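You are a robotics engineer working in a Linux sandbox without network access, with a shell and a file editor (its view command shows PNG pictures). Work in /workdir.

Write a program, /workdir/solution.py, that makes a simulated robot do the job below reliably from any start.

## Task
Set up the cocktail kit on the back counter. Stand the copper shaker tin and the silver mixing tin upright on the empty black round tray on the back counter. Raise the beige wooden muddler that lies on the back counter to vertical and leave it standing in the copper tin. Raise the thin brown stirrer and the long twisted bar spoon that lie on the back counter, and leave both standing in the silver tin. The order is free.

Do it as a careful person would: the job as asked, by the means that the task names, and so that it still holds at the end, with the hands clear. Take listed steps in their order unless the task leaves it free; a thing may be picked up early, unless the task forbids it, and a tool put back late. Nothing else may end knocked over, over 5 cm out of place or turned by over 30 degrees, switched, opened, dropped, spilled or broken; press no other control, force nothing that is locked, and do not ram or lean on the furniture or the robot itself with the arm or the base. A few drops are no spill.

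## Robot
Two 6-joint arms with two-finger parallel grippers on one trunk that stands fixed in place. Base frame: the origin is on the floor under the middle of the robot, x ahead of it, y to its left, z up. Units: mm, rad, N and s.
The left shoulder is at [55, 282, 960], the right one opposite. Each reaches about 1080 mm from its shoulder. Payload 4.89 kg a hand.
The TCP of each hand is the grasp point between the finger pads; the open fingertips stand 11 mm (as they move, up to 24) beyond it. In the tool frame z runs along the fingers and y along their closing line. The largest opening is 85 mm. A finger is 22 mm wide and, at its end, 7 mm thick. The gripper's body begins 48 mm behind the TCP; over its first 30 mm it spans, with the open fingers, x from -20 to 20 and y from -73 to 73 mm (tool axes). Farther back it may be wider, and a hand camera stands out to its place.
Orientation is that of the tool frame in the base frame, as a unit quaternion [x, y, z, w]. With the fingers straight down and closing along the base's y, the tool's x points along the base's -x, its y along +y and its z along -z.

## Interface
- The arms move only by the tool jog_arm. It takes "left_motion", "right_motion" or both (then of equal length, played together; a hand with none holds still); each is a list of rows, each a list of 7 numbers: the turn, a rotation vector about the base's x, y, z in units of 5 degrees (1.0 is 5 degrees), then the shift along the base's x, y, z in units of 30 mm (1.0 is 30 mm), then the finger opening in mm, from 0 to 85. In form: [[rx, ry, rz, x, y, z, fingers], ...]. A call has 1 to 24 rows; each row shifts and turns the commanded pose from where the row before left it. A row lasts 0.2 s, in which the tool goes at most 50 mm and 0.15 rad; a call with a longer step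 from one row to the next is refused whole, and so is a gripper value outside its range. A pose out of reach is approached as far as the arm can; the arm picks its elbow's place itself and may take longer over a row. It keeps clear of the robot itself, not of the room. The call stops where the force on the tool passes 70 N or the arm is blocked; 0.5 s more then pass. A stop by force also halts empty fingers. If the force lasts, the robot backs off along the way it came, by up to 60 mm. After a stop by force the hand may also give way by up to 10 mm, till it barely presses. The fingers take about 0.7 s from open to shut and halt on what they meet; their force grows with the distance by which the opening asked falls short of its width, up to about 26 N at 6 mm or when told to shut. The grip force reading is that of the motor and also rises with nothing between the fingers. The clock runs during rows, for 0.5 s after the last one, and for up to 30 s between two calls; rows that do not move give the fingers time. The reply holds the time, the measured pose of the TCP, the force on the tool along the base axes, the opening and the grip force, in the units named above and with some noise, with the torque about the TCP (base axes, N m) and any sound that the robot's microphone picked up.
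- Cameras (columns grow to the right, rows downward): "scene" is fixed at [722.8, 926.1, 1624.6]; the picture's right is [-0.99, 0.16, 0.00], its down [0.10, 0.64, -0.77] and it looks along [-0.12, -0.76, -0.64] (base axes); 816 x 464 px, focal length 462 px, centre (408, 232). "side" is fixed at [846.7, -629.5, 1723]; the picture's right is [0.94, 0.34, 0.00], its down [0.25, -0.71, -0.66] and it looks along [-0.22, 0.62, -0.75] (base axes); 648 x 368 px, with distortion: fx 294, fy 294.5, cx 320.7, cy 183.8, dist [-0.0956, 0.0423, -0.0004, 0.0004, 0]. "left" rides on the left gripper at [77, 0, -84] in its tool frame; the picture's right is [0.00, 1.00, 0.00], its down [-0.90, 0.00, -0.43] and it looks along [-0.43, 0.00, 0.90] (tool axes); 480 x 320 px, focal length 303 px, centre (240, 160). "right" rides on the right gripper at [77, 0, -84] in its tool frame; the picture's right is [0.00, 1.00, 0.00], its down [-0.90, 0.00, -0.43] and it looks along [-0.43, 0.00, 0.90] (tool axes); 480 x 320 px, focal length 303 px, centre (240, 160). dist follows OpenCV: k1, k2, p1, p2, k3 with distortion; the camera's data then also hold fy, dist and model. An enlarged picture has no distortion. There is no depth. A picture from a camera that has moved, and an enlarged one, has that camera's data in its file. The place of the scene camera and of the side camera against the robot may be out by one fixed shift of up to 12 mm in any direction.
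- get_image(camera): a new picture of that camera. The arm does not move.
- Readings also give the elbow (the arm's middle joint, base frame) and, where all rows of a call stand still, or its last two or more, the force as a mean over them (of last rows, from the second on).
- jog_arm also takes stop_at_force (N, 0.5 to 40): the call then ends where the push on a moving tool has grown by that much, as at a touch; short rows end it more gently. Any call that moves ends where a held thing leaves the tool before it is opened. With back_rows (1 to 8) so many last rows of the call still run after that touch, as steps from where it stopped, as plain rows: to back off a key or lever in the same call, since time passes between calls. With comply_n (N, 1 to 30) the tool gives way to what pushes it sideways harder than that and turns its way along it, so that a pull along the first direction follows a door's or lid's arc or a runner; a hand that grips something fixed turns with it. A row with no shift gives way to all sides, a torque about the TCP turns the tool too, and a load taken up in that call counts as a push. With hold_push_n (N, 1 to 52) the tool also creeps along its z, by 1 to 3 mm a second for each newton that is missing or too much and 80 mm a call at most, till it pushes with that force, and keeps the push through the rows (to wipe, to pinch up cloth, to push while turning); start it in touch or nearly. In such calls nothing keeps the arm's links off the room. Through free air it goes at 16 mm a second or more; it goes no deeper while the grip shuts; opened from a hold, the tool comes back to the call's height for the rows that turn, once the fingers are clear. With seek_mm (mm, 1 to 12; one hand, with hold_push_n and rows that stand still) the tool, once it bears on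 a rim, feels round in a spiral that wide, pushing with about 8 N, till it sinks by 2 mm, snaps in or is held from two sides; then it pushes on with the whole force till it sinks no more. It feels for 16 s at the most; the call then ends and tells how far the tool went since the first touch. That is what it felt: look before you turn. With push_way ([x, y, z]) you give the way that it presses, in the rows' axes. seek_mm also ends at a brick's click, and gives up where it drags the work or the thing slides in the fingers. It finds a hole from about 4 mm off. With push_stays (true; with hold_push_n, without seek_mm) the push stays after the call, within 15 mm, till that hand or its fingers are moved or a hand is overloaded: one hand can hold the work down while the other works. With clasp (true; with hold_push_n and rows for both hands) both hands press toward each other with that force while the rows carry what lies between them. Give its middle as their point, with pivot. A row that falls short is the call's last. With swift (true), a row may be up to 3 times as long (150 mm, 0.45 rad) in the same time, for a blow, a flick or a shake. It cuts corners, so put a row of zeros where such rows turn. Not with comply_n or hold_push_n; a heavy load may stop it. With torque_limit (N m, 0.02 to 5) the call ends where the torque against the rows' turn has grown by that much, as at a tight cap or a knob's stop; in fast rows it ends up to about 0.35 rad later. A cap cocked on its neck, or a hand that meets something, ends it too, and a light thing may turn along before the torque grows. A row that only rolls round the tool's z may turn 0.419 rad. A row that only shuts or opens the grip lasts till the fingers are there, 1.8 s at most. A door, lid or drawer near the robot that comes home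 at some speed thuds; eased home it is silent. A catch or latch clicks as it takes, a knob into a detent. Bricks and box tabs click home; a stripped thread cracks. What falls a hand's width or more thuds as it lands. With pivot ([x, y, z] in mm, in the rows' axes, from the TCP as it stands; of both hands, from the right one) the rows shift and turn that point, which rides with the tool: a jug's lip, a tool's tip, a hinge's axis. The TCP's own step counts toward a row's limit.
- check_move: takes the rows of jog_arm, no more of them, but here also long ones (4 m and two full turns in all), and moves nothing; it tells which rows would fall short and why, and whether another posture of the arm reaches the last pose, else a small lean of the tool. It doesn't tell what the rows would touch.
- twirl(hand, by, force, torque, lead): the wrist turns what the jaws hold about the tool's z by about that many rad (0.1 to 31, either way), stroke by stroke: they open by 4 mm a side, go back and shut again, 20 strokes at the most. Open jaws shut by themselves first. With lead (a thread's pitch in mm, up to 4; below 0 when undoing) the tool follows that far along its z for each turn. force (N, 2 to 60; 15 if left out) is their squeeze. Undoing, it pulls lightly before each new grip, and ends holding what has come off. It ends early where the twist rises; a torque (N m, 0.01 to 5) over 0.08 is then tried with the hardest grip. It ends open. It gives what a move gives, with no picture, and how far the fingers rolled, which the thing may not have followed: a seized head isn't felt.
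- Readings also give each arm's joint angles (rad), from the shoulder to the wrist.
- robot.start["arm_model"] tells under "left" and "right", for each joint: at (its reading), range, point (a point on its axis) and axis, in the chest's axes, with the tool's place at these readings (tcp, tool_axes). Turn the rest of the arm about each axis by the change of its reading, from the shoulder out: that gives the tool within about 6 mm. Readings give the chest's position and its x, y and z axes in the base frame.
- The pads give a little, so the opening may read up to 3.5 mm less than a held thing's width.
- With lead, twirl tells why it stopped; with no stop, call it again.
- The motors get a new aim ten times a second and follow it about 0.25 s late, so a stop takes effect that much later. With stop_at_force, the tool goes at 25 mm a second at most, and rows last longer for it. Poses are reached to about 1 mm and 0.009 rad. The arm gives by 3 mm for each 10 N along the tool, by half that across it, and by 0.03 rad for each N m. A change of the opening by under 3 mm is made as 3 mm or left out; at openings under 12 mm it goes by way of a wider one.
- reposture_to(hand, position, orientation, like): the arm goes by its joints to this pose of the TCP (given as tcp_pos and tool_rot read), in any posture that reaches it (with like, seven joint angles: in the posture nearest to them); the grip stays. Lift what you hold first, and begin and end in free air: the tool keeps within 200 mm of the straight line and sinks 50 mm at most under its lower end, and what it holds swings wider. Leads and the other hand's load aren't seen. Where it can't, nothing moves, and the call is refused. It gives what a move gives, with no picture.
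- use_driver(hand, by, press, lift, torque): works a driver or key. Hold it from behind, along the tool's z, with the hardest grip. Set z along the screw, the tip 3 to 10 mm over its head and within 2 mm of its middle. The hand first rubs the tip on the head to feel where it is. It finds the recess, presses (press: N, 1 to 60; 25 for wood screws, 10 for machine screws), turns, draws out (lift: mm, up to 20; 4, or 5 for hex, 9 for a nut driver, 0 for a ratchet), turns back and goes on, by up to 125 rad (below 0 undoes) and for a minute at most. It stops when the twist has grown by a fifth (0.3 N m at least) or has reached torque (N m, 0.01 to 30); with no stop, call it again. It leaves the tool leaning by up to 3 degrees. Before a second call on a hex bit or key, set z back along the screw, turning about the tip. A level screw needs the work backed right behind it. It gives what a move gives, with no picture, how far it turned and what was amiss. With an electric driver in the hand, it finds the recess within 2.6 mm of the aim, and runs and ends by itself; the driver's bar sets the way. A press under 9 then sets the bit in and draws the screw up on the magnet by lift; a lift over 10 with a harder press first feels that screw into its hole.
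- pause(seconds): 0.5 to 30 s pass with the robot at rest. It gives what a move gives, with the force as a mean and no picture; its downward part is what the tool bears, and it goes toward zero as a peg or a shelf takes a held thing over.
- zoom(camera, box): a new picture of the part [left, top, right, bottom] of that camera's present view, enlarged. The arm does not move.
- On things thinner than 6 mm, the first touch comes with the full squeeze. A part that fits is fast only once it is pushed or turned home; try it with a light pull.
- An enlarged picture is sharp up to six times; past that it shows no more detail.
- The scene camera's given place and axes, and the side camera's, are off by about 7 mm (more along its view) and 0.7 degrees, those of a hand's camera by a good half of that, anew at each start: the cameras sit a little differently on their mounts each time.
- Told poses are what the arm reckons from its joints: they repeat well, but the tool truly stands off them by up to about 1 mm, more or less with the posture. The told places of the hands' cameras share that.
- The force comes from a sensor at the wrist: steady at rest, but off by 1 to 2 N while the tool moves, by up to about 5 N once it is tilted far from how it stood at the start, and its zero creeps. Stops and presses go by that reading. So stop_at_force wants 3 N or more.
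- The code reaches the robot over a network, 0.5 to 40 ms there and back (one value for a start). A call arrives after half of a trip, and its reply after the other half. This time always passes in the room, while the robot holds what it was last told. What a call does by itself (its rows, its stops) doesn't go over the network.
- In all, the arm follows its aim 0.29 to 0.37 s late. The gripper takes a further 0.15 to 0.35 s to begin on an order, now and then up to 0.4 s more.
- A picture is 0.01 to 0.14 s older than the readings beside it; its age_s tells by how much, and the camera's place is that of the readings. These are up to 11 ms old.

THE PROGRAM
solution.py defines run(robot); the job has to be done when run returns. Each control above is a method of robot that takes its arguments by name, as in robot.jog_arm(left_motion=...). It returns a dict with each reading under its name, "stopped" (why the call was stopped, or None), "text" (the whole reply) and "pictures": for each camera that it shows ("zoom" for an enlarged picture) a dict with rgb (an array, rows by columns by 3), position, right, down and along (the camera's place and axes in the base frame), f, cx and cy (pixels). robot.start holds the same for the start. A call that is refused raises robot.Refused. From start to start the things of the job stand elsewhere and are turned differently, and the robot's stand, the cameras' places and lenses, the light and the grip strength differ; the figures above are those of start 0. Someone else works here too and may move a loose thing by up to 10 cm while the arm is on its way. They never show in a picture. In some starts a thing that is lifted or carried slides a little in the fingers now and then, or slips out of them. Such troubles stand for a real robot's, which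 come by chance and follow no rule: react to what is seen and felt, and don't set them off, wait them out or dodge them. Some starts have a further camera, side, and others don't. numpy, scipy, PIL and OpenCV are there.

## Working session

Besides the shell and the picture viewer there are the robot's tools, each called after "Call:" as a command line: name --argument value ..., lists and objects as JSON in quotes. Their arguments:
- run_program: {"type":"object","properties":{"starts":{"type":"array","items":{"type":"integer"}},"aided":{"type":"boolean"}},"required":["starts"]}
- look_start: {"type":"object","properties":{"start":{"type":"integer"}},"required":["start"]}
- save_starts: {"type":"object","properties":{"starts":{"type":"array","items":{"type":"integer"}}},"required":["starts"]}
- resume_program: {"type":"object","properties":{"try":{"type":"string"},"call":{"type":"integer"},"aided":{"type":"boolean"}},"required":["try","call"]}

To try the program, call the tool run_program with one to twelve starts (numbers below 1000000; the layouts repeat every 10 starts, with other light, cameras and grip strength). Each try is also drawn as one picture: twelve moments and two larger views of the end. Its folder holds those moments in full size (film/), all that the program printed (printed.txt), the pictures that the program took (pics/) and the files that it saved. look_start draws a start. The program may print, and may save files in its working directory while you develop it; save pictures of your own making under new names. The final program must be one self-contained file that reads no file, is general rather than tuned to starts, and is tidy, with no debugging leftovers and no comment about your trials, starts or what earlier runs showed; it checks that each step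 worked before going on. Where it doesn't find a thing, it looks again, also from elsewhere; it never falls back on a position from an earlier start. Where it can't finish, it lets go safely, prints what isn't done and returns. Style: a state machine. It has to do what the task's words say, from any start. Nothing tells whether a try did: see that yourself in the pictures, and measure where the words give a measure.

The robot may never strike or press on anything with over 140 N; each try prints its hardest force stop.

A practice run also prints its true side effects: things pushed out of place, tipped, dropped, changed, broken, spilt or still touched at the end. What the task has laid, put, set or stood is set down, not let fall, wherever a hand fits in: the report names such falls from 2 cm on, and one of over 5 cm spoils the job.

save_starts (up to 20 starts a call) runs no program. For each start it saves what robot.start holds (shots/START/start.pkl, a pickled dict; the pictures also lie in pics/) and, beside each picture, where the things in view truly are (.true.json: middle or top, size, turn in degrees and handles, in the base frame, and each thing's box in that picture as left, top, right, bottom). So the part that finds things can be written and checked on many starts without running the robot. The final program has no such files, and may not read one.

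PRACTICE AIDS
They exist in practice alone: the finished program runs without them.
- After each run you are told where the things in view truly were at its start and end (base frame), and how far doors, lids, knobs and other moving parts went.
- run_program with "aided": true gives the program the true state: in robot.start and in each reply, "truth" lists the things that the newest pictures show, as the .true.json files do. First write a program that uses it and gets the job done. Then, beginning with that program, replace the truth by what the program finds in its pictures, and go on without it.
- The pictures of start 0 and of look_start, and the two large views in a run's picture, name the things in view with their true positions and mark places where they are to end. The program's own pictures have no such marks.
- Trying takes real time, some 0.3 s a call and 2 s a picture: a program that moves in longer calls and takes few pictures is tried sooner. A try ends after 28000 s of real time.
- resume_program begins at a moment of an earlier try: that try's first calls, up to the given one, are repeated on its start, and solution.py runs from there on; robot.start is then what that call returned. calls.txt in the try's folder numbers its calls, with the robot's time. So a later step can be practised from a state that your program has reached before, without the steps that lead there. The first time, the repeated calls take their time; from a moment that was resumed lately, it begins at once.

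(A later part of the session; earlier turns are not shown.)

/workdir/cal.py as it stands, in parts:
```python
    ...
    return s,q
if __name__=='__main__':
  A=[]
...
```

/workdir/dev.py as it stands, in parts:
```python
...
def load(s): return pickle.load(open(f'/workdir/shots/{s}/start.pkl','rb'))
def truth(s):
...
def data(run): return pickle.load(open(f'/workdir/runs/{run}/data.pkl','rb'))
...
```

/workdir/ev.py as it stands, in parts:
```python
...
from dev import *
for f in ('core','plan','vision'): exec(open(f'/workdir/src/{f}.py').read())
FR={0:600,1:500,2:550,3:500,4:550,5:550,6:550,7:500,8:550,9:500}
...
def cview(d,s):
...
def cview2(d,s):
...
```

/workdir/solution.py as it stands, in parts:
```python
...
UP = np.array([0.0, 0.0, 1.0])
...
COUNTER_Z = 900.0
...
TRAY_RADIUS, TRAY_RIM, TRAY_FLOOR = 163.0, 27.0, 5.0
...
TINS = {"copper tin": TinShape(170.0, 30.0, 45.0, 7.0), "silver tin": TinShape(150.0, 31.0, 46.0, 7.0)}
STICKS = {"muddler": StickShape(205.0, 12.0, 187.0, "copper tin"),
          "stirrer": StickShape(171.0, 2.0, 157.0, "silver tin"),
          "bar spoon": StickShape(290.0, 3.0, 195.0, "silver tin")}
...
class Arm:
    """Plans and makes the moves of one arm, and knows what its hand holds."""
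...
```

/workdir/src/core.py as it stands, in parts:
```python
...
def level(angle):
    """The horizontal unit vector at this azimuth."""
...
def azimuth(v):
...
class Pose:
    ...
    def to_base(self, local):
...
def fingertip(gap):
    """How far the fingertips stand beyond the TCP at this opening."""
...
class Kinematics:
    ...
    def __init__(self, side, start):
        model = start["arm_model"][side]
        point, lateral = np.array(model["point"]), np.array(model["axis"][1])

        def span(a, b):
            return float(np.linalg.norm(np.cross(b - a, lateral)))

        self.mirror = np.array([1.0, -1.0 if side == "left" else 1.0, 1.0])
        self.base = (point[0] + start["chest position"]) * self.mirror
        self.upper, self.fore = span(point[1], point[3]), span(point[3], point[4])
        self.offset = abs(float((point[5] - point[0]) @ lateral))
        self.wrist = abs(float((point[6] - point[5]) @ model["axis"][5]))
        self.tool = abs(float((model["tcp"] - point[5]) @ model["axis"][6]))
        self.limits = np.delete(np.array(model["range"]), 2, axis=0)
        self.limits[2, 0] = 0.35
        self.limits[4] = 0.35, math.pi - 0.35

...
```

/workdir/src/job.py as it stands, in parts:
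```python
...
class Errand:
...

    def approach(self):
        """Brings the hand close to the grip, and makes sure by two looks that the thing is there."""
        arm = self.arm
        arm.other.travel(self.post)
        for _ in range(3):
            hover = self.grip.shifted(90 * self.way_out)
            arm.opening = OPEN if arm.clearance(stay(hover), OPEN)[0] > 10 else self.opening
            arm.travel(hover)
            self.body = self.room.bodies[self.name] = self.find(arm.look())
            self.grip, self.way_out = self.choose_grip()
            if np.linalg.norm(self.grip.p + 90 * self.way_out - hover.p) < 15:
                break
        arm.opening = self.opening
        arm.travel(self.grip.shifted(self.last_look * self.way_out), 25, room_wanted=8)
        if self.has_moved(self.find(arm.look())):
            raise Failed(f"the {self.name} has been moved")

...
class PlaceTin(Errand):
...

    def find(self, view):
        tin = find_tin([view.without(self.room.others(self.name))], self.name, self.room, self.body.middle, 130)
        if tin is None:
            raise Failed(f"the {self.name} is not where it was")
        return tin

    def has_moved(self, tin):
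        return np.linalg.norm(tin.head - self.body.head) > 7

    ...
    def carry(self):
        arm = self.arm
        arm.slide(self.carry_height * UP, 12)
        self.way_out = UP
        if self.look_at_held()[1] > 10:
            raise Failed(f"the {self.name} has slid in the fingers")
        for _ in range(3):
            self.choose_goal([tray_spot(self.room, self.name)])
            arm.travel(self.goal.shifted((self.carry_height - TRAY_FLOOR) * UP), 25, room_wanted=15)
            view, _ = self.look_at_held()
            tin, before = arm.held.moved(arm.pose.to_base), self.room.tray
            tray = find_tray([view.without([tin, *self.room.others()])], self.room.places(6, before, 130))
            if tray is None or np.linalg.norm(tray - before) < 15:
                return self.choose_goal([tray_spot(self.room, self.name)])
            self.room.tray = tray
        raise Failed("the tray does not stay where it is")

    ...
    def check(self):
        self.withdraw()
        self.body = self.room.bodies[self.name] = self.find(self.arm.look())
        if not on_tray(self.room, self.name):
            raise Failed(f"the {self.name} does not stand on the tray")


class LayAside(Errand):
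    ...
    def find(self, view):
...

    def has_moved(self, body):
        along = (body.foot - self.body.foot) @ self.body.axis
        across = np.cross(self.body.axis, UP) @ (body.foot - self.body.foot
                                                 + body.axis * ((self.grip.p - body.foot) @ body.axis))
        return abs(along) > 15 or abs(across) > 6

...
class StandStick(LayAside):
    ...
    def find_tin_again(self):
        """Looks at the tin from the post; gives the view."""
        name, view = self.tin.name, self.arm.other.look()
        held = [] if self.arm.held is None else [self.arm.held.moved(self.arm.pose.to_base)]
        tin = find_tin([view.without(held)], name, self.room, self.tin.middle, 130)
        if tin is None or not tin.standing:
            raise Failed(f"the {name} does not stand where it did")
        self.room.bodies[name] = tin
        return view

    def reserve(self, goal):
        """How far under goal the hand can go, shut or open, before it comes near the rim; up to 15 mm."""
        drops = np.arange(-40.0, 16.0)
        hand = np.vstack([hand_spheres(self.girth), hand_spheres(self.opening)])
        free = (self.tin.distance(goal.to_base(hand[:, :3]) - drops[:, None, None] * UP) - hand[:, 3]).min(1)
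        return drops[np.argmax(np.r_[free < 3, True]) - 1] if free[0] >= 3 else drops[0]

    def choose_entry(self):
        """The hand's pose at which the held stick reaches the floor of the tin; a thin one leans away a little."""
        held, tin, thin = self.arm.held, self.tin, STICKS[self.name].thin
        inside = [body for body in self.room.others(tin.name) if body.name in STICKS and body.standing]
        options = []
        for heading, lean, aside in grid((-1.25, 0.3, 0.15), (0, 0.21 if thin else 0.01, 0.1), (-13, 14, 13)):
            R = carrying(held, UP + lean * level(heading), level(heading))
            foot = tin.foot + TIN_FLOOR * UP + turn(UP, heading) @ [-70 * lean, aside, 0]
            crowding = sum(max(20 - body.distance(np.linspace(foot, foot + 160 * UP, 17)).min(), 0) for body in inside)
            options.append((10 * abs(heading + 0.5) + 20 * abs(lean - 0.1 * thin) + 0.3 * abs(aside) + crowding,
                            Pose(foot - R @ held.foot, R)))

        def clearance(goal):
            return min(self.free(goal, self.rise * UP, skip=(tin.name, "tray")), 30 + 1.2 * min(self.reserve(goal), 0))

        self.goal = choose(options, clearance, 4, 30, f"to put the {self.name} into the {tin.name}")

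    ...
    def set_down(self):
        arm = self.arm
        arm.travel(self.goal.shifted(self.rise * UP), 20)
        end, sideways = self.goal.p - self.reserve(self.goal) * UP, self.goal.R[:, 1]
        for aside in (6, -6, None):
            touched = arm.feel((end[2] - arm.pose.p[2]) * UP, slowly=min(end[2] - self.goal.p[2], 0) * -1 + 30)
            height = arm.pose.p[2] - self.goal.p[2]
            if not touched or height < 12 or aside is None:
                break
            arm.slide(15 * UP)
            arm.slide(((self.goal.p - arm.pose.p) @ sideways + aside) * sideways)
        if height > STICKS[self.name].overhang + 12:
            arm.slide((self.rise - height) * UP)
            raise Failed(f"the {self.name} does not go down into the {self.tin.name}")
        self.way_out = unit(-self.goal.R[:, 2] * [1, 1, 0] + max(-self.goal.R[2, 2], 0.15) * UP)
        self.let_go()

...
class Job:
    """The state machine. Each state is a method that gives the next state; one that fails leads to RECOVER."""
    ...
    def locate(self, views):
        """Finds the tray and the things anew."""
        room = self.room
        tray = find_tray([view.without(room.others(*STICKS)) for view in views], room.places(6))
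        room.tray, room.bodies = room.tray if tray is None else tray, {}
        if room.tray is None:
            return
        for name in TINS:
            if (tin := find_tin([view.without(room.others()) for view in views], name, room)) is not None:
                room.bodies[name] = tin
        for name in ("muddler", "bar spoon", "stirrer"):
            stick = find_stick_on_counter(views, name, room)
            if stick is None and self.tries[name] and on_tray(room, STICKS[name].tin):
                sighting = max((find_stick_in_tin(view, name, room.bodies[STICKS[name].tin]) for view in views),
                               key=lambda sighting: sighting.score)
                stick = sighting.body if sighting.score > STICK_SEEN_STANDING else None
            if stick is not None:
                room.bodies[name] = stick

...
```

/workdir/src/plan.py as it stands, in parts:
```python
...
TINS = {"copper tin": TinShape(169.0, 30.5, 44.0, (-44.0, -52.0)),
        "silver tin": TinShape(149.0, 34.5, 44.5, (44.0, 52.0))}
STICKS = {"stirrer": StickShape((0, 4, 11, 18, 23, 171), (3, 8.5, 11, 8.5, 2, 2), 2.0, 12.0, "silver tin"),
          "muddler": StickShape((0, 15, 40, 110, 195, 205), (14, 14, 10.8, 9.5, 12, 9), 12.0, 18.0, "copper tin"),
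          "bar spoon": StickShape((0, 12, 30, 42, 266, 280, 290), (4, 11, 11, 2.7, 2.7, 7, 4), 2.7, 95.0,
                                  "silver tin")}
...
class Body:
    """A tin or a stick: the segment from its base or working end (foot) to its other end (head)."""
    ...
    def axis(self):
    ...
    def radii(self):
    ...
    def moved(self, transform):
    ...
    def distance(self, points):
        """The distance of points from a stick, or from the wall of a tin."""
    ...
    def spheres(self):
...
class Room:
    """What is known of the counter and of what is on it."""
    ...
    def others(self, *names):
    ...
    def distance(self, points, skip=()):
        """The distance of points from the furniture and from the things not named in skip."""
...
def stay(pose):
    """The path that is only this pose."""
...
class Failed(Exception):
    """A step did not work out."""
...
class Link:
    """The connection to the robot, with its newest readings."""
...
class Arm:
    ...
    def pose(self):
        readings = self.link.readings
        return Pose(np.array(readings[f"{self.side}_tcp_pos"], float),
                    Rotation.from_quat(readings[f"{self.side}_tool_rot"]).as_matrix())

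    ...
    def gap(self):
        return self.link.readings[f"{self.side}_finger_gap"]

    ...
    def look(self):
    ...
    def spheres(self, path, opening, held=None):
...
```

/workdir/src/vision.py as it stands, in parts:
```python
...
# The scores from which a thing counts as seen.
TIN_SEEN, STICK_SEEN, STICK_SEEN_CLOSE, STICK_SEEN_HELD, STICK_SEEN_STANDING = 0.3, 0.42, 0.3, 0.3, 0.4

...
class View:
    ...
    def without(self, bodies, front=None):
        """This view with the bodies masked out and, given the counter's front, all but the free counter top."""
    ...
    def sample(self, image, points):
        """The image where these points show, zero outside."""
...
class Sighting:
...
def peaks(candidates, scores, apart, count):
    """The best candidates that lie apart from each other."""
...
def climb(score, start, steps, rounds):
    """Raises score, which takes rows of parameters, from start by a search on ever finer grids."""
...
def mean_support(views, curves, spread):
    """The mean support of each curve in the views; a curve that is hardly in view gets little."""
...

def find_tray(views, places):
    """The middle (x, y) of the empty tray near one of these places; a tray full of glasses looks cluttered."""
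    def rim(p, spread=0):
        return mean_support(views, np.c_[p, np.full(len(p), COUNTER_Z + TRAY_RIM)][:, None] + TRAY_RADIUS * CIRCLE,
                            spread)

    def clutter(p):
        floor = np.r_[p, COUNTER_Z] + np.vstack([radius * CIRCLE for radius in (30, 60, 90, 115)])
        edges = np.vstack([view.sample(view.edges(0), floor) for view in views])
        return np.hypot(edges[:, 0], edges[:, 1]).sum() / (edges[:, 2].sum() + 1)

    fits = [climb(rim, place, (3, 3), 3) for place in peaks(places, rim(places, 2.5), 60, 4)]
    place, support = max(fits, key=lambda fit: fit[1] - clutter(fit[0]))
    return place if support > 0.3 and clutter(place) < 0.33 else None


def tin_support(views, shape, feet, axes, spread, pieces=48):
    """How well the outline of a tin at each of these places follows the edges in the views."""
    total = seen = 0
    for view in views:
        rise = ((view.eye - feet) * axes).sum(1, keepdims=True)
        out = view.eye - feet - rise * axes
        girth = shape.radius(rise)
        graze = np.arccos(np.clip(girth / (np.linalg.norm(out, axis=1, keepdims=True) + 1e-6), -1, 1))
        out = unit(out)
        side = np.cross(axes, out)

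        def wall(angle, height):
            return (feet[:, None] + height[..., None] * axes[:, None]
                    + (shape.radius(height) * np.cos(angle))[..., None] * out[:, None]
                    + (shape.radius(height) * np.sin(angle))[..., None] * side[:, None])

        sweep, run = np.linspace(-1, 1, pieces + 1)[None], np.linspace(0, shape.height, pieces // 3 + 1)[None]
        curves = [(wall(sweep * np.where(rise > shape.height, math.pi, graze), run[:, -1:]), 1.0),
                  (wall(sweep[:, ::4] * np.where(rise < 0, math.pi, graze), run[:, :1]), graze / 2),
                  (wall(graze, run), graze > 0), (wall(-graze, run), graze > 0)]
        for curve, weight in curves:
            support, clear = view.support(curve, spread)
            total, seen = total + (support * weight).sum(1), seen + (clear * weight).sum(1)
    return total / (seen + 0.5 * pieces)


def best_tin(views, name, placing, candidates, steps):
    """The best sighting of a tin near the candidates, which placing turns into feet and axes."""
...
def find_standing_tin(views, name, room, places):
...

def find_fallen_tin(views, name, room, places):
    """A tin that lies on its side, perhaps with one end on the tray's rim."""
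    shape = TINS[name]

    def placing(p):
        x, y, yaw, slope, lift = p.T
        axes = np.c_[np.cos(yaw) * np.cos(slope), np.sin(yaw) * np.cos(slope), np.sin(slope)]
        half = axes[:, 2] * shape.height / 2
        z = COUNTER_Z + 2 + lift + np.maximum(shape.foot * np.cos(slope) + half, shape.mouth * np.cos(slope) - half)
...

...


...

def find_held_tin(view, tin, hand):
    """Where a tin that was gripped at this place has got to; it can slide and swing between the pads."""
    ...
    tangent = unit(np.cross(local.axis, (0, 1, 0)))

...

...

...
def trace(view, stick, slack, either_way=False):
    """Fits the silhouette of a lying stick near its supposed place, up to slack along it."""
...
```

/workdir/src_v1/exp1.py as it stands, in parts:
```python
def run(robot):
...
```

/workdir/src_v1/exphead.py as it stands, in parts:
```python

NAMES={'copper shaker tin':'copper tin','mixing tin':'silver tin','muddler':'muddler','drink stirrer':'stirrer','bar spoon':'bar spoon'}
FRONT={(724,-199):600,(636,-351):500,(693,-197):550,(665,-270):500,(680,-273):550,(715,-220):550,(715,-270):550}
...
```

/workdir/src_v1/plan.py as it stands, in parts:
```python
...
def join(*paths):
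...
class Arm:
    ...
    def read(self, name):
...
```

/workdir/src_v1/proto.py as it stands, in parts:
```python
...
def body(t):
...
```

View /workdir/v/a.png

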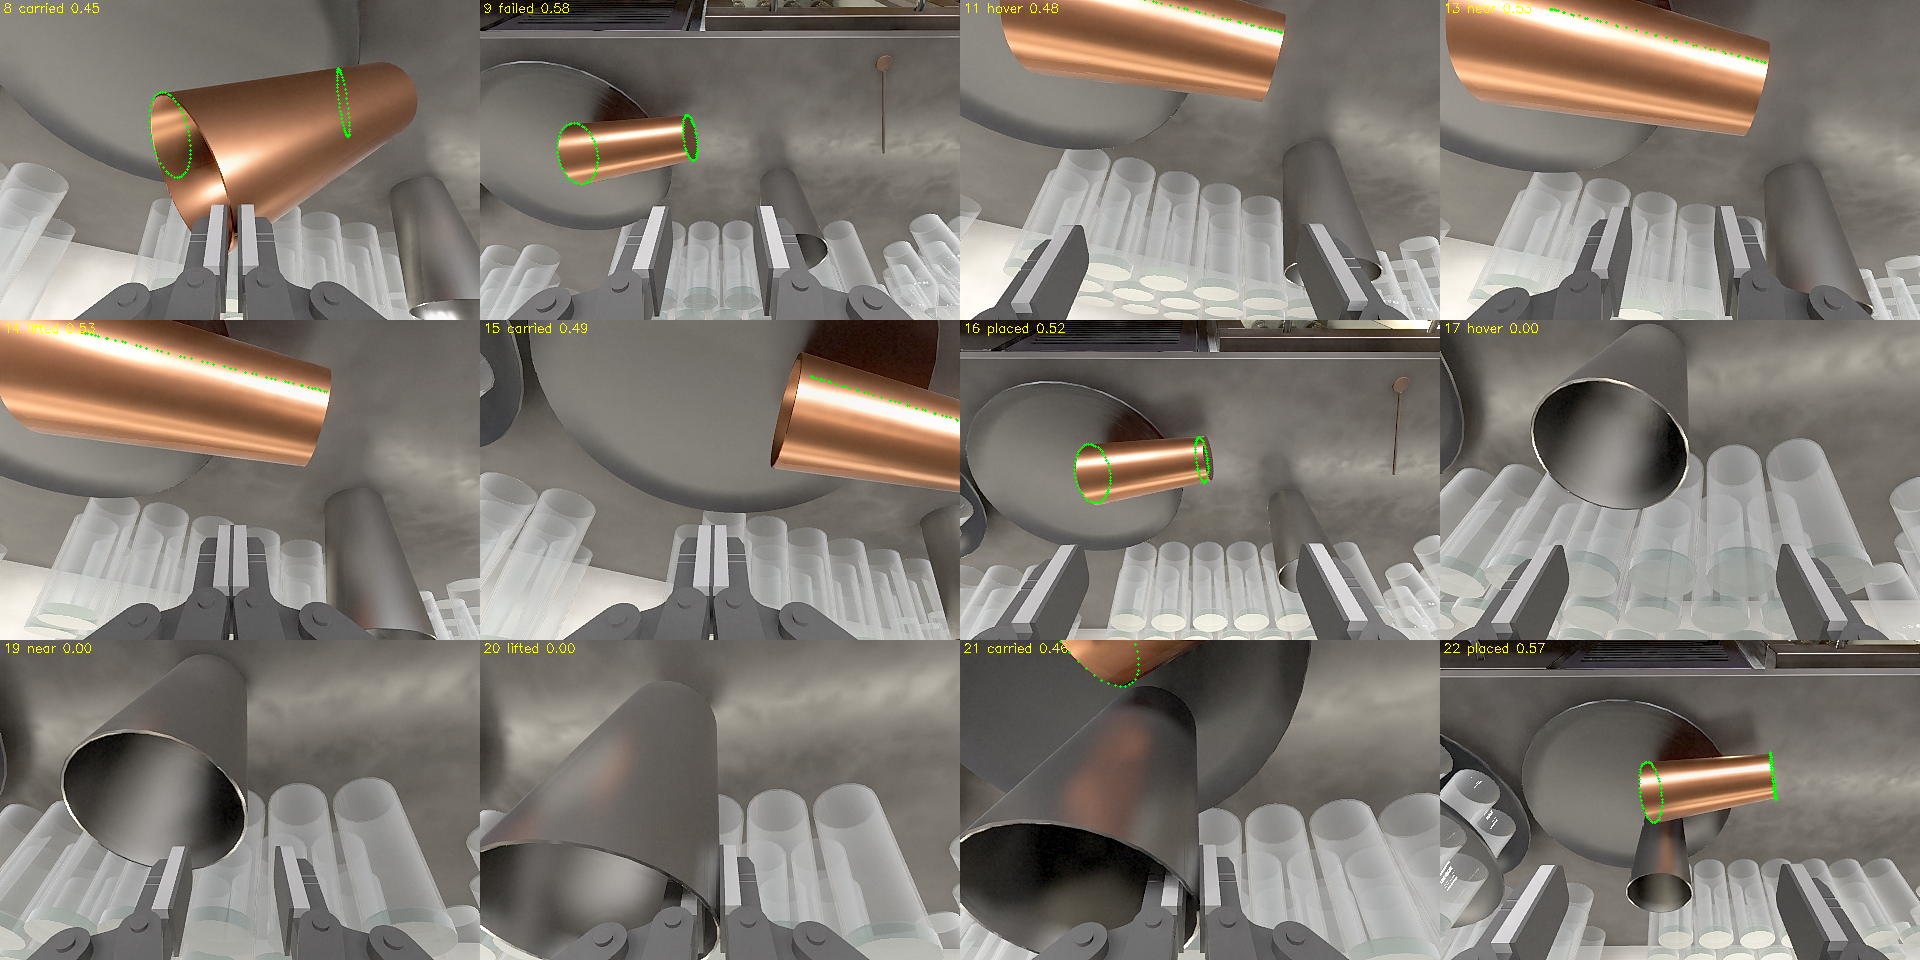

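```bash
cd /workdir; python3 - <<'E'
v=open('/workdir/src/vision.py').read()
a=v.index('def find_fallen_tin'); b=v.index('def find_held_tin')
v=v[:a]+'''def find_fallen_tin(views, name, room, places, yaws):
    """A tin that lies on its side, perhaps with one end on the tray's rim."""
    shape = TINS[name]

    def placing(p):
        x, y, yaw, slope, lift = p.T
        axes = np.c_[np.cos(yaw) * np.cos(slope), np.sin(yaw) * np.cos(slope), np.sin(slope)]
        half = axes[:, 2] * shape.height / 2
        z = np.maximum(shape.foot * np.cos(slope) + half, shape.mouth * np.cos(slope) - half) + np.clip(lift, 0, 12)
        return np.c_[x, y, COUNTER_Z + z] - axes * shape.height / 2, axes

    attitudes = np.array([(yaw, shape.taper + tilt, 4) for yaw in yaws for tilt in (-0.2, 0, 0.2)])
    candidates = np.c_[np.repeat(places, len(attitudes), axis=0), np.tile(attitudes, (len(places), 1))]
    return best_tin(views, name, placing, candidates, (5, 5, 0.06, 0.06, 3))


def find_tin(views, name, room):
    """The tin, standing or fallen, anywhere on the counter; None if it isn't seen."""
    sightings = [find_standing_tin(views, name, room, room.places(6))]
    if sightings[0].score < 1.4 * TIN_SEEN:
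        sightings.append(find_fallen_tin(views, name, room, room.places(14), np.arange(0, math.tau, 0.21)))
    best = max(sightings, key=lambda sighting: sighting.score)
    return best.body if best.score > TIN_SEEN else None


def find_again(view, body, room):
    """A tin or a lying stick, at or near the place where it was last seen."""
    name, least = body.name, TIN_SEEN
    view = view.without(room.others(name))
    if name in STICKS:
        sighting, least = trace(view, body, 30), STICK_SEEN_CLOSE
    elif body.standing:
        sighting = find_standing_tin([view], name, room, room.places(5, body.middle, 130))
    else:
        sighting = find_fallen_tin([view], name, room, room.places(5, body.middle, 20),
                                   azimuth(body.axis) + np.linspace(-0.2, 0.2, 5))
    if sighting.score < least:
        raise Failed(f"the {name} is not seen where it should be")
    return sighting.body


'''+v[b:]
a=v.index('def find_tray'); b=v.index('def tin_support')
v=v[:a]+'''def find_tray(views, room):
    """The middle (x, y) of the tray, near where it was if it was seen before; trays of glasses look cluttered."""
    def rim(p, spread=0):
        return mean_support(views, np.c_[p, np.full(len(p), COUNTER_Z + TRAY_RIM)][:, None] + TRAY_RADIUS * CIRCLE,
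                            spread)

    def clutter(p):
        floor = np.r_[p, COUNTER_Z] + np.vstack([radius * CIRCLE for radius in (30, 60, 90, 115)])
        edges = np.vstack([view.sample(view.edges(0), floor) for view in views])
        return np.hypot(edges[:, 0], edges[:, 1]).sum() / (edges[:, 2].sum() + 1)

    places = room.places(6, room.tray, 130)
    fits = [climb(rim, place, (3, 3), 3) for place in peaks(places, rim(places, 2.5), 40, 5)]
    if room.tray is None:
        fits = [(place, support) for place, support in fits if clutter(place) < 0.33]
    place, support = max(fits, key=lambda fit: fit[1], default=(None, 0.0))
    return place if support > TRAY_SEEN else None


'''+v[b:]
v=v.replace('''TIN_SEEN, STICK_SEEN,''','''TRAY_SEEN, TIN_SEEN = 0.3, 0.3
STICK_SEEN,''').replace('= 0.3, 0.42, 0.3, 0.3, 0.4','= 0.42, 0.3, 0.3, 0.4')
open('/workdir/src/vision.py','w').write(v)

j=open('/workdir/src/job.py').read()
def cut(j,a,b): 
    i=j.index(a); k=j.index(b,i); return j[:i]+j[k:]
j=cut(j,'''    def find(self, view):
        tin = find_tin(''','    def has_moved(self, tin)')
j=cut(j,'''    def find(self, view):
        if self.name in TINS:''','    def has_moved(self, body)')
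j=j.replace('''            self.body = self.room.bodies[self.name] = self.find(arm.look())
''','''            self.look_again()
''').replace('''        if self.has_moved(self.find(arm.look())):''','''        if self.has_moved(find_again(arm.look(), self.body, self.room)):''')
j=j.replace('''    def approach(self):
        """Brings''','''    def look_again(self):
        self.body = self.room.bodies[self.name] = find_again(self.arm.look(), self.body, self.room)

    def approach(self):
        """Brings''')
j=j.replace('''        self.body = self.room.bodies[self.name] = self.find(self.arm.look())
        if not on_tray''','''        self.look_again()
        if not on_tray''').replace('''        self.room.bodies[self.name] = self.find(self.arm.look())
''','''        self.look_again()
''')
j=j.replace('''            tin, before = arm.held.moved(arm.pose.to_base), self.room.tray
            tray = find_tray([view.without([tin, *self.room.others()])], self.room.places(6, before, 130))
            if tray is None or np.linalg.norm(tray - before) < 15:''','''            tray = find_tray([view.without([arm.held.moved(arm.pose.to_base), *self.room.others()])], self.room)
            if tray is None or np.linalg.norm(tray - self.room.tray) < 15:''')
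i=j.index('''        name, view = self.tin.name, self.arm.other.look()'''); k=j.index('    def reserve')
j=j[:i]+'''        view = self.arm.other.look()
        self.room.bodies[self.tin.name] = find_again(view, self.tin, Room(self.room.front, self.room.tray))
        return view

'''+j[k:]
j=j.replace('''find_tray([view.without(room.others(*STICKS)) for view in views], room.places(6))''','''find_tray([view.without(room.others(*STICKS)) for view in views], room)''')
j=j.replace("slowly=min(end[2] - self.goal.p[2], 0) * -1 + 30","slowly=30 + self.reserve(self.goal)")
open('/workdir/src/job.py','w').write(j)
E
cat > t7.py <<'E'
from ev import *
import builtins
_c=climb
for s in range(1,11):
    D=data(f'006_start{s}'); K=D[0]['known']; F=FR[s%10]; room=Room(F); out=[]
    T=np.array(K['medium round tray']['centre'][:2])
    out.append((find_tray([cview(d,s) for d in D[:4]],room)-T).round())
    room.tray=T; placed=[]
    for i,d in enumerate(D):
        if d['tag']=='near' and d['cur'] in TINS: near=d
        if d['tag'] in('carried','placed','final') and d['cam']=='right':
            v=cview2(d,s); n=d['cur']; mask=list(placed)
            if d['tag']!='final':
                spot=np.r_[T+TINS[n].spot,905+(40 if d['tag']=='carried' else 0)]; b=Body(n,spot,spot+UP*TINS[n].height); mask.append(b)
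                if d['tag']=='placed': placed.append(b)
            v=v.without(mask); TRAY_SEEN=0
            tr=find_tray([v],room)
            sc=mean_support([v],(np.r_[tr,927]+TRAY_RADIUS*CIRCLE)[None],0)[0]
            out.append(f"{d['tag'][0]} {(tr-room.tray).round()} {sc:.2f}")
    print(s,*out)
E
python3 t7.py
```

```text
1 [-4.  1.] c [-4. -3.] 0.41 p [-5.  2.] 0.55 c [-4. -1.] 0.39 p [-1. -0.] 0.58
2 [ 0. -2.] c [ 1. -3.] 0.41 p [ 0. -2.] 0.58 c [-2. -2.] 0.37 p [ 0. -3.] 0.60
3 [-3.  2.] c [-2. -1.] 0.41 p [-3.  3.] 0.44 c [-4.  1.] 0.36 p [-1.  0.] 0.53 f [-0.  0.] 0.51
4 [-1.  1.] c [-3. -2.] 0.36 p [-3.  2.] 0.54 c [-5. -0.] 0.40 p [-1. -0.] 0.58 f [-1. -0.] 0.58
5 [-7.  2.] c [-6. -5.] 0.36 p [-7.  2.] 0.50 c [-5.  0.] 0.41 p [-6. -0.] 0.55 f [-7.  0.] 0.56
6 [-6.  4.] c [-2. -2.] 0.36 p [-2.  5.] 0.48 c [-5. -0.] 0.36 p [-2.  3.] 0.55
7 [-6. -1.] c [-6. -6.] 0.35 p [-6.  0.] 0.41 c [-6. -0.] 0.31 p [-6. -2.] 0.49
8 [-1.  1.] c [-0. -0.] 0.42 p [-1.  1.] 0.58 c [-2.  0.] 0.40 p [ 0. -0.] 0.62Traceback (most recent call last):
  File "/workdir/t7.py", line 18, in <module>
    sc=mean_support([v],(np.r_[tr,927]+TRAY_RADIUS*CIRCLE)[None],0)[0]
                         ~~~~~~~~~~~~~^~~~~~~~~~~~~~~~~~~
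ValueError: operands could not be broadcast together with shapes (2,) (49,3) 
```

```bash
cd /workdir; cat > mock2.py <<'E'
# kinematic stand-in with perfect sight: checks the planning and the state machine
import sys,time,dev
exec(''.join(open(f'/workdir/src/{f}.py').read() for f in ('core','plan','vision','job')))
FR={0:600,1:500,2:550,3:500,4:550,5:550,6:550,7:500,8:550,9:500}
NAMES={'copper shaker tin':'copper tin','mixing tin':'silver tin','muddler':'muddler','drink stirrer':'stirrer','bar spoon':'bar spoon'}
def tbody(t,n):
    c=np.array(t['centre']); a=UP*TINS[n].height/2 if n in TINS else -level(np.radians(t['yaw']))*STICKS[n].length/2
    return Body(n,c-a,c+a)
class W: pass
class Mock:
    class Refused(Exception): pass
    def __init__(s,k,edit=None):
        s.start=dev.load(k); T={**dev.truth(k%10),**dev.truth(k%10+10)}
        s.r={k:v for k,v in s.start.items() if k not in('pictures','arm_model')}
        s.room=W.room=Room(FR[k%10],np.array(T['medium round tray']['centre'][:2]),{NAMES[n]:tbody(t,NAMES[n]) for n,t in T.items() if n in NAMES})
        if edit: edit(s.room)
        s.held={}; s.calls=0; s.pics=0; s.worst=99; s.events=[]; W.m=s
    def pose(s,h): return Pose(np.array(s.r[h+'_tcp_pos']),Rotation.from_quat(s.r[h+'_tool_rot']).as_matrix())
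    def low(s,h):
        P=s.pose(h); g=s.r[h+'_finger_gap']; pts=[P.to_base([x,0,fingertip(g)]) for x in (-11,11)]
        z=min(p[2]-s.room.floor(p[None,:2])[0] for p in pts if p[0]>s.room.front) if max(p[0] for p in pts)>s.room.front else 99
        if h in s.held:
            b=s.held[h].moved(P.to_base); f=s.room.floor(b.foot[None,:2])[0]
            if b.standing: z=min(z,b.foot[2]-f-(3 if b.name in STICKS else 0))
            else: z=min(z,b.foot[2]-f-(b.radii[0] if b.name in TINS else STICKS[b.name].radius))
        return z
    def jog_arm(s,stop_at_force=None,**k):
        s.calls+=1; s.r['stopped']=None
        for h in('left','right'):
            for r in k.get(h+'_motion') or []:
                assert len(k[h+'_motion'])<=24 and np.linalg.norm(r[3:6])*30<=50 and np.radians(np.linalg.norm(r[:3])*5)<=0.15,r
                s.r[h+'_tcp_pos']=(np.array(s.r[h+'_tcp_pos'])+np.array(r[3:6])*30).round(2).tolist()
                s.r[h+'_tool_rot']=(Rotation.from_rotvec(np.radians(r[:3])*5)*Rotation.from_quat(s.r[h+'_tool_rot'])).as_quat().tolist()
                s.r['clock']+=0.2; P=s.pose(h)
                if h in s.held:
                    n=s.held[h].name; b=s.room.bodies[n]=s.held[h].moved(P.to_base)
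                    if r[6]>s.r[h+'_finger_gap']+1:
                        z=s.low(h); del s.held[h]; s.events.append(f'{n[:3]}@{z:.0f}')
                        s.room.bodies[n]=b.moved(lambda p:p-z*UP); s.r[h+'_finger_gap']=r[6]
                else:
                    s.r[h+'_finger_gap']=r[6]
                    if r[6]==0:
                        for n,b in s.room.bodies.items():
                            if b.distance(P.to_base([0,0,12])[None])[0]<12:
                                s.held[h]=b.moved(P.to_local); s.r[h+'_finger_gap']=(7 if abs(b.axis@P.R[:,2])>0.6 else 68) if n in TINS else 2*STICKS[n].radius
                arm=getattr(W.job,h); q,m,c,rad=arm.spheres(stay(P),s.r[h+'_finger_gap'])
                f=(s.room.distance(c,('counter','tray',W.job.errand.name if W.job.errand else '',*[b.name for b in s.held.values()]))-rad).min()
                s.worst=min(s.worst,f); assert m[0]>0,('limit',h,P.p)
                if stop_at_force and r[5]<0 and s.low(h)<0:
                    s.r[h+'_tcp_pos'][2]-=s.low(h); s.r['stopped']='force'; break
        s.r['clock']+=0.5
        return dict(s.r)
    def get_image(s,camera): s.pics+=1; return dict(pictures={camera:None})
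class View:
    def __init__(s,*a): pass
    def without(s,*a): return s
Arm.view=lambda s,p:View()
camera_error=lambda *a:np.zeros(3)
find_front=lambda v:W.room.front
find_tray=lambda v,r:W.room.tray
find_tin=lambda v,n,r:W.room.bodies[n]
find_again=lambda v,b,r:W.room.bodies[b.name]
find_held_tin=find_held_stick=lambda v,b,h:Sighting(W.room.bodies[b.name],1)
find_stick_on_counter=lambda v,n,r:None if W.room.bodies[n].standing else W.room.bodies[n]
find_stick_in_tin=lambda v,n,t:Sighting(W.room.bodies[n],1.0*W.room.bodies[n].standing)
def trial(k,edit=None):
    t=time.time(); m=Mock(k,edit); W.job=j=Job(m); errs=[]
    for K in (PlaceTin,LayAside): pass
    j.run(); print(f'   start {k}: clock {m.r["clock"]:.0f} calls {m.calls} pics {m.pics} worst {m.worst:.0f} real {time.time()-t:.0f}',*m.events)
if __name__=='__main__':
    for k in sys.argv[1:]: trial(int(k))
E
python3 mock2.py 0 1 2 3 4 5 6 7 8 9
```

```text
The cocktail kit is set up.
   start 0: clock 184 calls 82 pics 30 worst 3 real 6 cop@0 sil@0 sti@2 mud@2 bar@-0
The cocktail kit is set up.
   start 1: clock 188 calls 82 pics 30 worst 3 real 5 cop@0 sil@0 sti@2 mud@2 bar@0
The cocktail kit is set up.
   start 2: clock 184 calls 82 pics 30 worst 3 real 5 cop@0 sil@0 sti@2 mud@2 bar@0
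CARRY: there is no room to put the stirrer into the silver tin
The cocktail kit is set up.
   start 3: clock 229 calls 103 pics 36 worst 3 real 4 cop@0 sil@0 sti@0 sti@2 mud@2 bar@0
The cocktail kit is set up.
   start 4: clock 189 calls 84 pics 30 worst 3 real 4 cop@0 sil@0 sti@2 mud@2 bar@0
The cocktail kit is set up.
   start 5: clock 189 calls 84 pics 31 worst 3 real 5 cop@0 sil@0 sti@2 mud@6 bar@-0
The cocktail kit is set up.
   start 6: clock 182 calls 82 pics 30 worst 3 real 4 cop@0 sil@0 sti@12 mud@2 bar@-0
CARRY: there is no room to put the stirrer into the silver tin
The cocktail kit is set up.
   start 7: clock 228 calls 103 pics 36 worst 3 real 4 cop@0 sil@0 sti@0 sti@2 mud@2 bar@-0
The cocktail kit is set up.
   start 8: clock 190 calls 85 pics 31 worst 2 real 4 cop@0 sil@0 sti@3 mud@2 bar@0
The cocktail kit is set up.
   start 9: clock 184 calls 82 pics 30 worst 3 real 3 cop@0 sil@0 sti@2 mud@2 bar@0
```

```bash
cd /workdir; python3 - <<'E'
j=open('/workdir/src/job.py').read()
j=j.replace("(0, 0.21 if thin else 0.01, 0.1)","(0, 0.36 if thin else 0.01, 0.07)").replace("20 * abs(lean - 0.1 * thin)","20 * abs(lean - 0.14 * thin)")
open('/workdir/src/job.py','w').write(j)
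p=open('/workdir/src/plan.py').read()
p=p.replace('12.0, 18.0, "copper tin"','12.0, 15.0, "copper tin"')
open('/workdir/src/plan.py','w').write(p)
E
python3 mock2.py 3 5 6 7
cat > src/devtail.py <<'E'


# ---- DEV ONLY
import pickle, time, traceback
_LOG = open('log.txt', 'w'); _DATA = []
def _log(*a): print(*a, file=_LOG, flush=True)
def _b(b): return None if b is None else f"{b.name[:3]} {b.foot.round().astype(int).tolist()}->{b.head.round().astype(int).tolist()}"
_jog = Link.jog
def jog(self, side, rows, **o):
    s = _jog(self, side, rows, **o); r = self.readings
    _log('  %.1f' % r['clock'], side[0], len(rows), 'feel' if o else '', r[side + '_tcp_pos'], 'F', r[side + '_force'], 'gap', r[side + '_finger_gap'], (s or '')[:90], r.get('sound') or '', 'HEARD ' + r['text'][r['text'].find('ound'):][:120] if 'ound' in r['text'] else '')
    return s
Link.jog = jog
_view = Arm.view
def view(self, picture):
    j = _JOB[0]
    _DATA.append(dict(state=_JOB[1], cam=self.side, pic=picture, err=self.camera_error, cur=j.errand and j.errand.name, front=self.room.front, tray=self.room.tray,
                      bodies={n: (b.foot, b.head) for n, b in self.room.bodies.items()}, held={a.side: (a.held.name, a.held.foot, a.held.head) for a in (self, self.other) if a.held},
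                      readings={k: v for k, v in self.link.readings.items() if k.startswith(('left_', 'right_', 'clock'))}))
    _log('  pic', len(_DATA) - 1, self.side)
    return _view(self, picture)
Arm.view = view
def _wrap(name):
    f = globals()[name]
    def g(*a, **k):
        t = time.time(); r = f(*a, **k)
        if isinstance(r, Sighting): _log('     ', name, '%.2f/%.1f' % (r.score, r.seen), _b(r.body), '%.1fs' % (time.time() - t))
        else: _log('     ', name, _b(r) if isinstance(r, Body) else r)
        return r
    globals()[name] = g
for _n in ('find_front', 'find_tray', 'find_standing_tin', 'find_fallen_tin', 'find_held_tin', 'find_lying_stick', 'find_held_stick', 'find_stick_in_tin', 'find_stick_on_counter', 'find_again'): _wrap(_n)
_JOB = [None, None]
def _state(s):
    f = getattr(Job, s.name.lower())
    def g(self):
        _JOB[:] = self, s.name
        _log('==', s.name, self.errand and (type(self.errand).__name__, self.errand.name, self.errand.arm.side))
        try: return f(self)
        except Failed as e: _log('FAILED', e); raise
    setattr(Job, s.name.lower(), g)
for _s in State: _state(_s)
def run(robot):
    try: Job(robot).run()
    finally: pickle.dump(_DATA, open('data.pkl', 'wb'))
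E
cat > build.sh <<'E'
#!/bin/bash
cd /workdir; cat src/core.py src/plan.py src/vision.py src/job.py $([ "$1" = dev ] && echo src/devtail.py) > solution.py; python3 -m py_compile solution.py && wc -l solution.py
E
chmod +x build.sh; ./build.sh dev
```

```text
The cocktail kit is set up.
   start 3: clock 184 calls 84 pics 31 worst 3 real 6 cop@0 sil@0 sti@10 mud@0 bar@0
The cocktail kit is set up.
   start 5: clock 189 calls 85 pics 31 worst 3 real 5 cop@0 sil@0 sti@1 mud@3 bar@-0
The cocktail kit is set up.
   start 6: clock 184 calls 83 pics 30 worst 3 real 5 cop@0 sil@0 sti@8 mud@0 bar@0
The cocktail kit is set up.
   start 7: clock 186 calls 84 pics 31 worst 3 real 5 cop@0 sil@0 sti@10 mud@-0 bar@0
1547 solution.py
```

Call:
run_program --starts '[11,12,13,14,15,16,17,18,19,20]'

```text
start 11: the program ran to its end; ended at 246 s after 118 calls; force stops 0; side effects: none; picture: runs/008_start11/film.png
truly, at the start (base frame, mm): copper shaker tin middle [567.0, 70.0, 985.0], turned -124.0 degrees; medium round tray middle [636.0, -351.0, 913.0], turned 3.0 degrees; mixing tin middle [704.0, 16.0, 975.0], turned 77.0 degrees; muddler middle [581.0, 267.0, 914.0], turned -94.0 degrees; drink stirrer middle [721.0, 320.0, 902.0], turned 84.0 degrees; bar spoon middle [660.0, 250.0, 904.0], turned -90.0 degrees; wine glass middle [866.0, 305.0, 1430.0], turned -37.0 degrees; wine glass middle [865.0, 391.0, 1430.0], turned -40.0 degrees; wine glass middle [866.0, 218.0, 1430.0], turned -119.0 degrees
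truly, at the end (base frame, mm): copper shaker tin middle [587.0, -402.0, 990.0], turned -118.0 degrees; medium round tray middle [636.0, -351.0, 913.0], turned 3.0 degrees; mixing tin middle [687.0, -293.0, 980.0], turned 85.0 degrees; muddler middle [588.0, -399.0, 1011.0], turned -33.0 degrees; drink stirrer middle [706.0, -306.0, 992.0], turned 141.0 degrees; bar spoon middle [715.0, -309.0, 1040.0], turned 150.0 degrees
The cocktail kit is set up.

start 12: the program ran to its end; ended at 253 s after 117 calls; force stops 0; side effects: none; picture: runs/008_start12/film.png
truly, at the start (base frame, mm): copper shaker tin middle [631.0, 52.0, 985.0], turned 164.0 degrees; medium round tray middle [693.0, -197.0, 913.0], turned 94.0 degrees; mixing tin middle [811.0, 114.0, 975.0], turned 167.0 degrees; muddler middle [597.0, 396.0, 914.0], turned 94.0 degrees; drink stirrer middle [799.0, 312.0, 902.0], turned 81.0 degrees; bar spoon middle [710.0, 300.0, 904.0], turned -90.0 degrees
truly, at the end (base frame, mm): copper shaker tin middle [644.0, -246.0, 990.0], turned 166.0 degrees; medium round tray middle [693.0, -197.0, 913.0], turned 94.0 degrees; mixing tin middle [733.0, -142.0, 980.0], turned 153.0 degrees; muddler middle [643.0, -241.0, 1011.0], turned -33.0 degrees; drink stirrer middle [749.0, -130.0, 991.0], turned -125.0 degrees; bar spoon middle [762.0, -156.0, 1040.0], turned 161.0 degrees; water glass middle [716.0, -584.0, 1053.0], turned -129.0 degrees
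The cocktail kit is set up.

start 13: the program ran to its end; ended at 244 s after 114 calls; force stops 0; side effects: none; picture: runs/008_start13/film.png
truly, at the start (base frame, mm): copper shaker tin middle [598.0, 28.0, 985.0], turned -42.0 degrees; medium round tray middle [665.0, -270.0, 913.0], turned -90.0 degrees; mixing tin middle [762.0, 122.0, 975.0], turned 7.0 degrees; muddler middle [537.0, 236.0, 914.0], turned 106.0 degrees; drink stirrer middle [745.0, 360.0, 902.0], turned 116.0 degrees; bar spoon middle [643.0, 398.0, 904.0], turned -90.0 degrees
truly, at the end (base frame, mm): copper shaker tin middle [617.0, -320.0, 990.0], turned -41.0 degrees; medium round tray middle [665.0, -270.0, 913.0], turned -90.0 degrees; mixing tin middle [704.0, -217.0, 980.0], turned -2.0 degrees; muddler middle [617.0, -315.0, 1011.0], turned -33.0 degrees; drink stirrer middle [716.0, -227.0, 989.0], turned 152.0 degrees; bar spoon middle [733.0, -230.0, 1040.0], turned 152.0 degrees; water glass middle [666.0, -584.0, 1053.0], turned -129.0 degrees
The cocktail kit is set up.

start 14: the program ran to its end; ended at 426 s after 203 calls; force stops 0; side effects: none; picture: runs/008_start14/film.png
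truly, at the start (base frame, mm): copper shaker tin middle [626.0, 28.0, 985.0], turned -64.0 degrees; medium round tray middle [680.0, -273.0, 913.0], turned -3.0 degrees; mixing tin middle [772.0, 9.0, 975.0], turned -135.0 degrees; muddler middle [585.0, 434.0, 914.0], turned 108.0 degrees; drink stirrer middle [784.0, 352.0, 902.0], turned 64.0 degrees; bar spoon middle [690.0, 209.0, 904.0], turned 9.0 degrees
truly, at the end (base frame, mm): copper shaker tin middle [634.0, -326.0, 990.0], turned -67.0 degrees; medium round tray middle [680.0, -273.0, 913.0], turned -3.0 degrees; mixing tin middle [730.0, -218.0, 980.0], turned -135.0 degrees; muddler middle [636.0, -321.0, 1011.0], turned -33.0 degrees; drink stirrer middle [757.0, -226.0, 993.0], turned 160.0 degrees; bar spoon middle [759.0, -232.0, 1040.0], turned 151.0 degrees; water glass middle [716.0, -584.0, 1053.0], turned -129.0 degrees
CARRY: the bar spoon slipped out of the fingers
APPROACH: the bar spoon has been moved
APPROACH: the bar spoon has been moved
CARRY: the bar spoon slipped out of the fingers
The cocktail kit is set up.

start 15: the program ran to its end; ended at 246 s after 118 calls; force stops 0; side effects: none; picture: runs/008_start15/film.png
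truly, at the start (base frame, mm): copper shaker tin middle [589.0, 55.0, 985.0], turned -156.0 degrees; medium round tray middle [715.0, -220.0, 913.0], turned -90.0 degrees; mixing tin middle [731.0, 114.0, 975.0], turned -37.0 degrees; muddler middle [623.0, 236.0, 913.0], turned -6.0 degrees; drink stirrer middle [778.0, 302.0, 902.0], turned 84.0 degrees; bar spoon middle [685.0, 434.0, 904.0], turned -178.0 degrees
truly, at the end (base frame, mm): copper shaker tin middle [668.0, -270.0, 990.0], turned -156.0 degrees; medium round tray middle [715.0, -220.0, 913.0], turned -90.0 degrees; mixing tin middle [756.0, -167.0, 980.0], turned -35.0 degrees; muddler middle [670.0, -276.0, 1011.0], turned -34.0 degrees; drink stirrer middle [766.0, -184.0, 990.0], turned 87.0 degrees; bar spoon middle [782.0, -186.0, 1040.0], turned 150.0 degrees; water glass middle [716.0, -534.0, 1053.0], turned -129.0 degrees; water glass middle [657.0, -583.0, 1053.0], turned -93.0 degrees
The cocktail kit is set up.

start 16: the program ran to its end; ended at 670 s after 198 calls; force stops 0; side effects: none; picture: runs/008_start16/film.png
truly, at the start (base frame, mm): copper shaker tin middle [616.0, -8.0, 985.0], turned 100.0 degrees; medium round tray middle [715.0, -270.0, 913.0], turned -90.0 degrees; mixing tin middle [762.0, -24.0, 975.0], turned -15.0 degrees; muddler middle [603.0, 158.0, 914.0], turned -120.0 degrees; drink stirrer middle [766.0, 161.0, 902.0], turned 154.0 degrees; bar spoon middle [694.0, 460.0, 904.0], turned 80.0 degrees
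truly, at the end (base frame, mm): copper shaker tin middle [667.0, -322.0, 990.0], turned 78.0 degrees; medium round tray middle [715.0, -270.0, 913.0], turned -90.0 degrees; mixing tin middle [759.0, -224.0, 980.0], turned -19.0 degrees; muddler middle [655.0, 39.0, 914.0], turned -105.0 degrees; drink stirrer middle [773.0, -229.0, 989.0], turned 162.0 degrees; bar spoon middle [694.0, 460.0, 904.0], turned 80.0 degrees; water glass middle [716.0, -584.0, 1053.0], turned -129.0 degrees
APPROACH: the silver tin has been moved
CARRY: there is no room to put the muddler into the copper tin
APPROACH: there is no room to grip the silver tin
APPROACH: the silver tin is not seen where it should be
APPROACH: there is no room to grip the silver tin
APPROACH: there is no room to grip the silver tin
RECOVER: the left arm did not get to [342. 484. 944.]: None
Not done: silver tin, stirrer, muddler, bar spoon.

start 17: the program ran to its end; ended at 350 s after 174 calls; force stops 0; side effects: none; picture: runs/008_start17/film.png
truly, at the start (base frame, mm): copper shaker tin middle [598.0, -17.0, 985.0], turned -165.0 degrees; medium round tray middle [665.0, -270.0, 913.0], turned -90.0 degrees; mixing tin middle [753.0, 18.0, 975.0], turned -143.0 degrees; muddler middle [560.0, 244.0, 914.0], turned 73.0 degrees; drink stirrer middle [754.0, 214.0, 902.0], turned -92.0 degrees; bar spoon middle [660.0, 300.0, 904.0], turned -90.0 degrees
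truly, at the end (base frame, mm): copper shaker tin middle [616.0, -324.0, 990.0], turned -169.0 degrees; medium round tray middle [665.0, -270.0, 913.0], turned -90.0 degrees; mixing tin middle [704.0, -219.0, 980.0], turned -137.0 degrees; muddler middle [619.0, -322.0, 1011.0], turned -87.0 degrees; drink stirrer middle [712.0, -219.0, 987.0], turned 156.0 degrees; bar spoon middle [731.0, -237.0, 1041.0], turned 160.0 degrees; water glass middle [666.0, -584.0, 1053.0], turned -129.0 degrees
APPROACH: the copper tin has been moved
CARRY: the muddler slipped out of the fingers
The cocktail kit is set up.

start 18: the program ran to its end; ended at 303 s after 148 calls; force stops 0; side effects: none; picture: runs/008_start18/film.png
truly, at the start (base frame, mm): copper shaker tin middle [638.0, 62.0, 985.0], turned -21.0 degrees; medium round tray middle [715.0, -270.0, 913.0], turned -90.0 degrees; mixing tin middle [808.0, -4.0, 975.0], turned -109.0 degrees; muddler middle [629.0, 212.0, 914.0], turned 143.0 degrees; drink stirrer middle [749.0, 329.0, 902.0], turned 4.0 degrees; bar spoon middle [677.0, 507.0, 904.0], turned -136.0 degrees
truly, at the end (base frame, mm): copper shaker tin middle [665.0, -320.0, 990.0], turned -20.0 degrees; medium round tray middle [715.0, -270.0, 913.0], turned -90.0 degrees; mixing tin middle [754.0, -214.0, 980.0], turned -106.0 degrees; muddler middle [668.0, -321.0, 1011.0], turned -33.0 degrees; drink stirrer middle [774.0, -195.0, 993.0], turned -139.0 degrees; bar spoon middle [785.0, -224.0, 1040.0], turned 167.0 degrees; water glass middle [716.0, -584.0, 1053.0], turned -129.0 degrees
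CARRY: the left arm has no room at [ 684.   44. 1304.]
The cocktail kit is set up.

start 19: the program ran to its end; ended at 297 s after 143 calls; force stops 0; side effects: none; picture: runs/008_start19/film.png
truly, at the start (base frame, mm): copper shaker tin middle [615.0, -31.0, 985.0], turned 98.0 degrees; medium round tray middle [665.0, -270.0, 913.0], turned -90.0 degrees; mixing tin middle [747.0, 10.0, 975.0], turned -73.0 degrees; muddler middle [545.0, 355.0, 914.0], turned 69.0 degrees; drink stirrer middle [600.0, 150.0, 902.0], turned -162.0 degrees; bar spoon middle [659.0, 432.0, 904.0], turned -93.0 degrees
truly, at the end (base frame, mm): copper shaker tin middle [613.0, -320.0, 990.0], turned 99.0 degrees; medium round tray middle [665.0, -270.0, 913.0], turned -90.0 degrees; mixing tin middle [701.0, -215.0, 980.0], turned -75.0 degrees; muddler middle [612.0, -318.0, 1011.0], turned -33.0 degrees; drink stirrer middle [710.0, -215.0, 987.0], turned 151.0 degrees; bar spoon middle [728.0, -234.0, 1041.0], turned 158.0 degrees; water glass middle [666.0, -584.0, 1053.0], turned -129.0 degrees
CARRY: the bar spoon slipped out of the fingers
The cocktail kit is set up.

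start 20: the program ran to its end; ended at 253 s after 120 calls; force stops 0; side effects: none; picture: runs/008_start20/film.png
truly, at the start (base frame, mm): copper shaker tin middle [686.0, 96.0, 985.0], turned -62.0 degrees; medium round tray middle [724.0, -199.0, 913.0], turned 91.0 degrees; mixing tin middle [831.0, 54.0, 975.0], turned -70.0 degrees; muddler middle [704.0, 299.0, 914.0], turned 74.0 degrees; drink stirrer middle [853.0, 281.0, 902.0], turned 70.0 degrees; bar spoon middle [624.0, 421.0, 904.0], turned -96.0 degrees
truly, at the end (base frame, mm): copper shaker tin middle [678.0, -250.0, 990.0], turned -63.0 degrees; medium round tray middle [724.0, -199.0, 913.0], turned 91.0 degrees; mixing tin middle [768.0, -144.0, 980.0], turned -97.0 degrees; muddler middle [678.0, -246.0, 1011.0], turned -33.0 degrees; drink stirrer middle [779.0, -153.0, 989.0], turned 142.0 degrees; bar spoon middle [798.0, -154.0, 1040.0], turned 163.0 degrees; water glass middle [766.0, -534.0, 1053.0], turned -129.0 degrees; water glass middle [707.0, -584.0, 1053.0], turned -93.0 degrees
The cocktail kit is set up.
```

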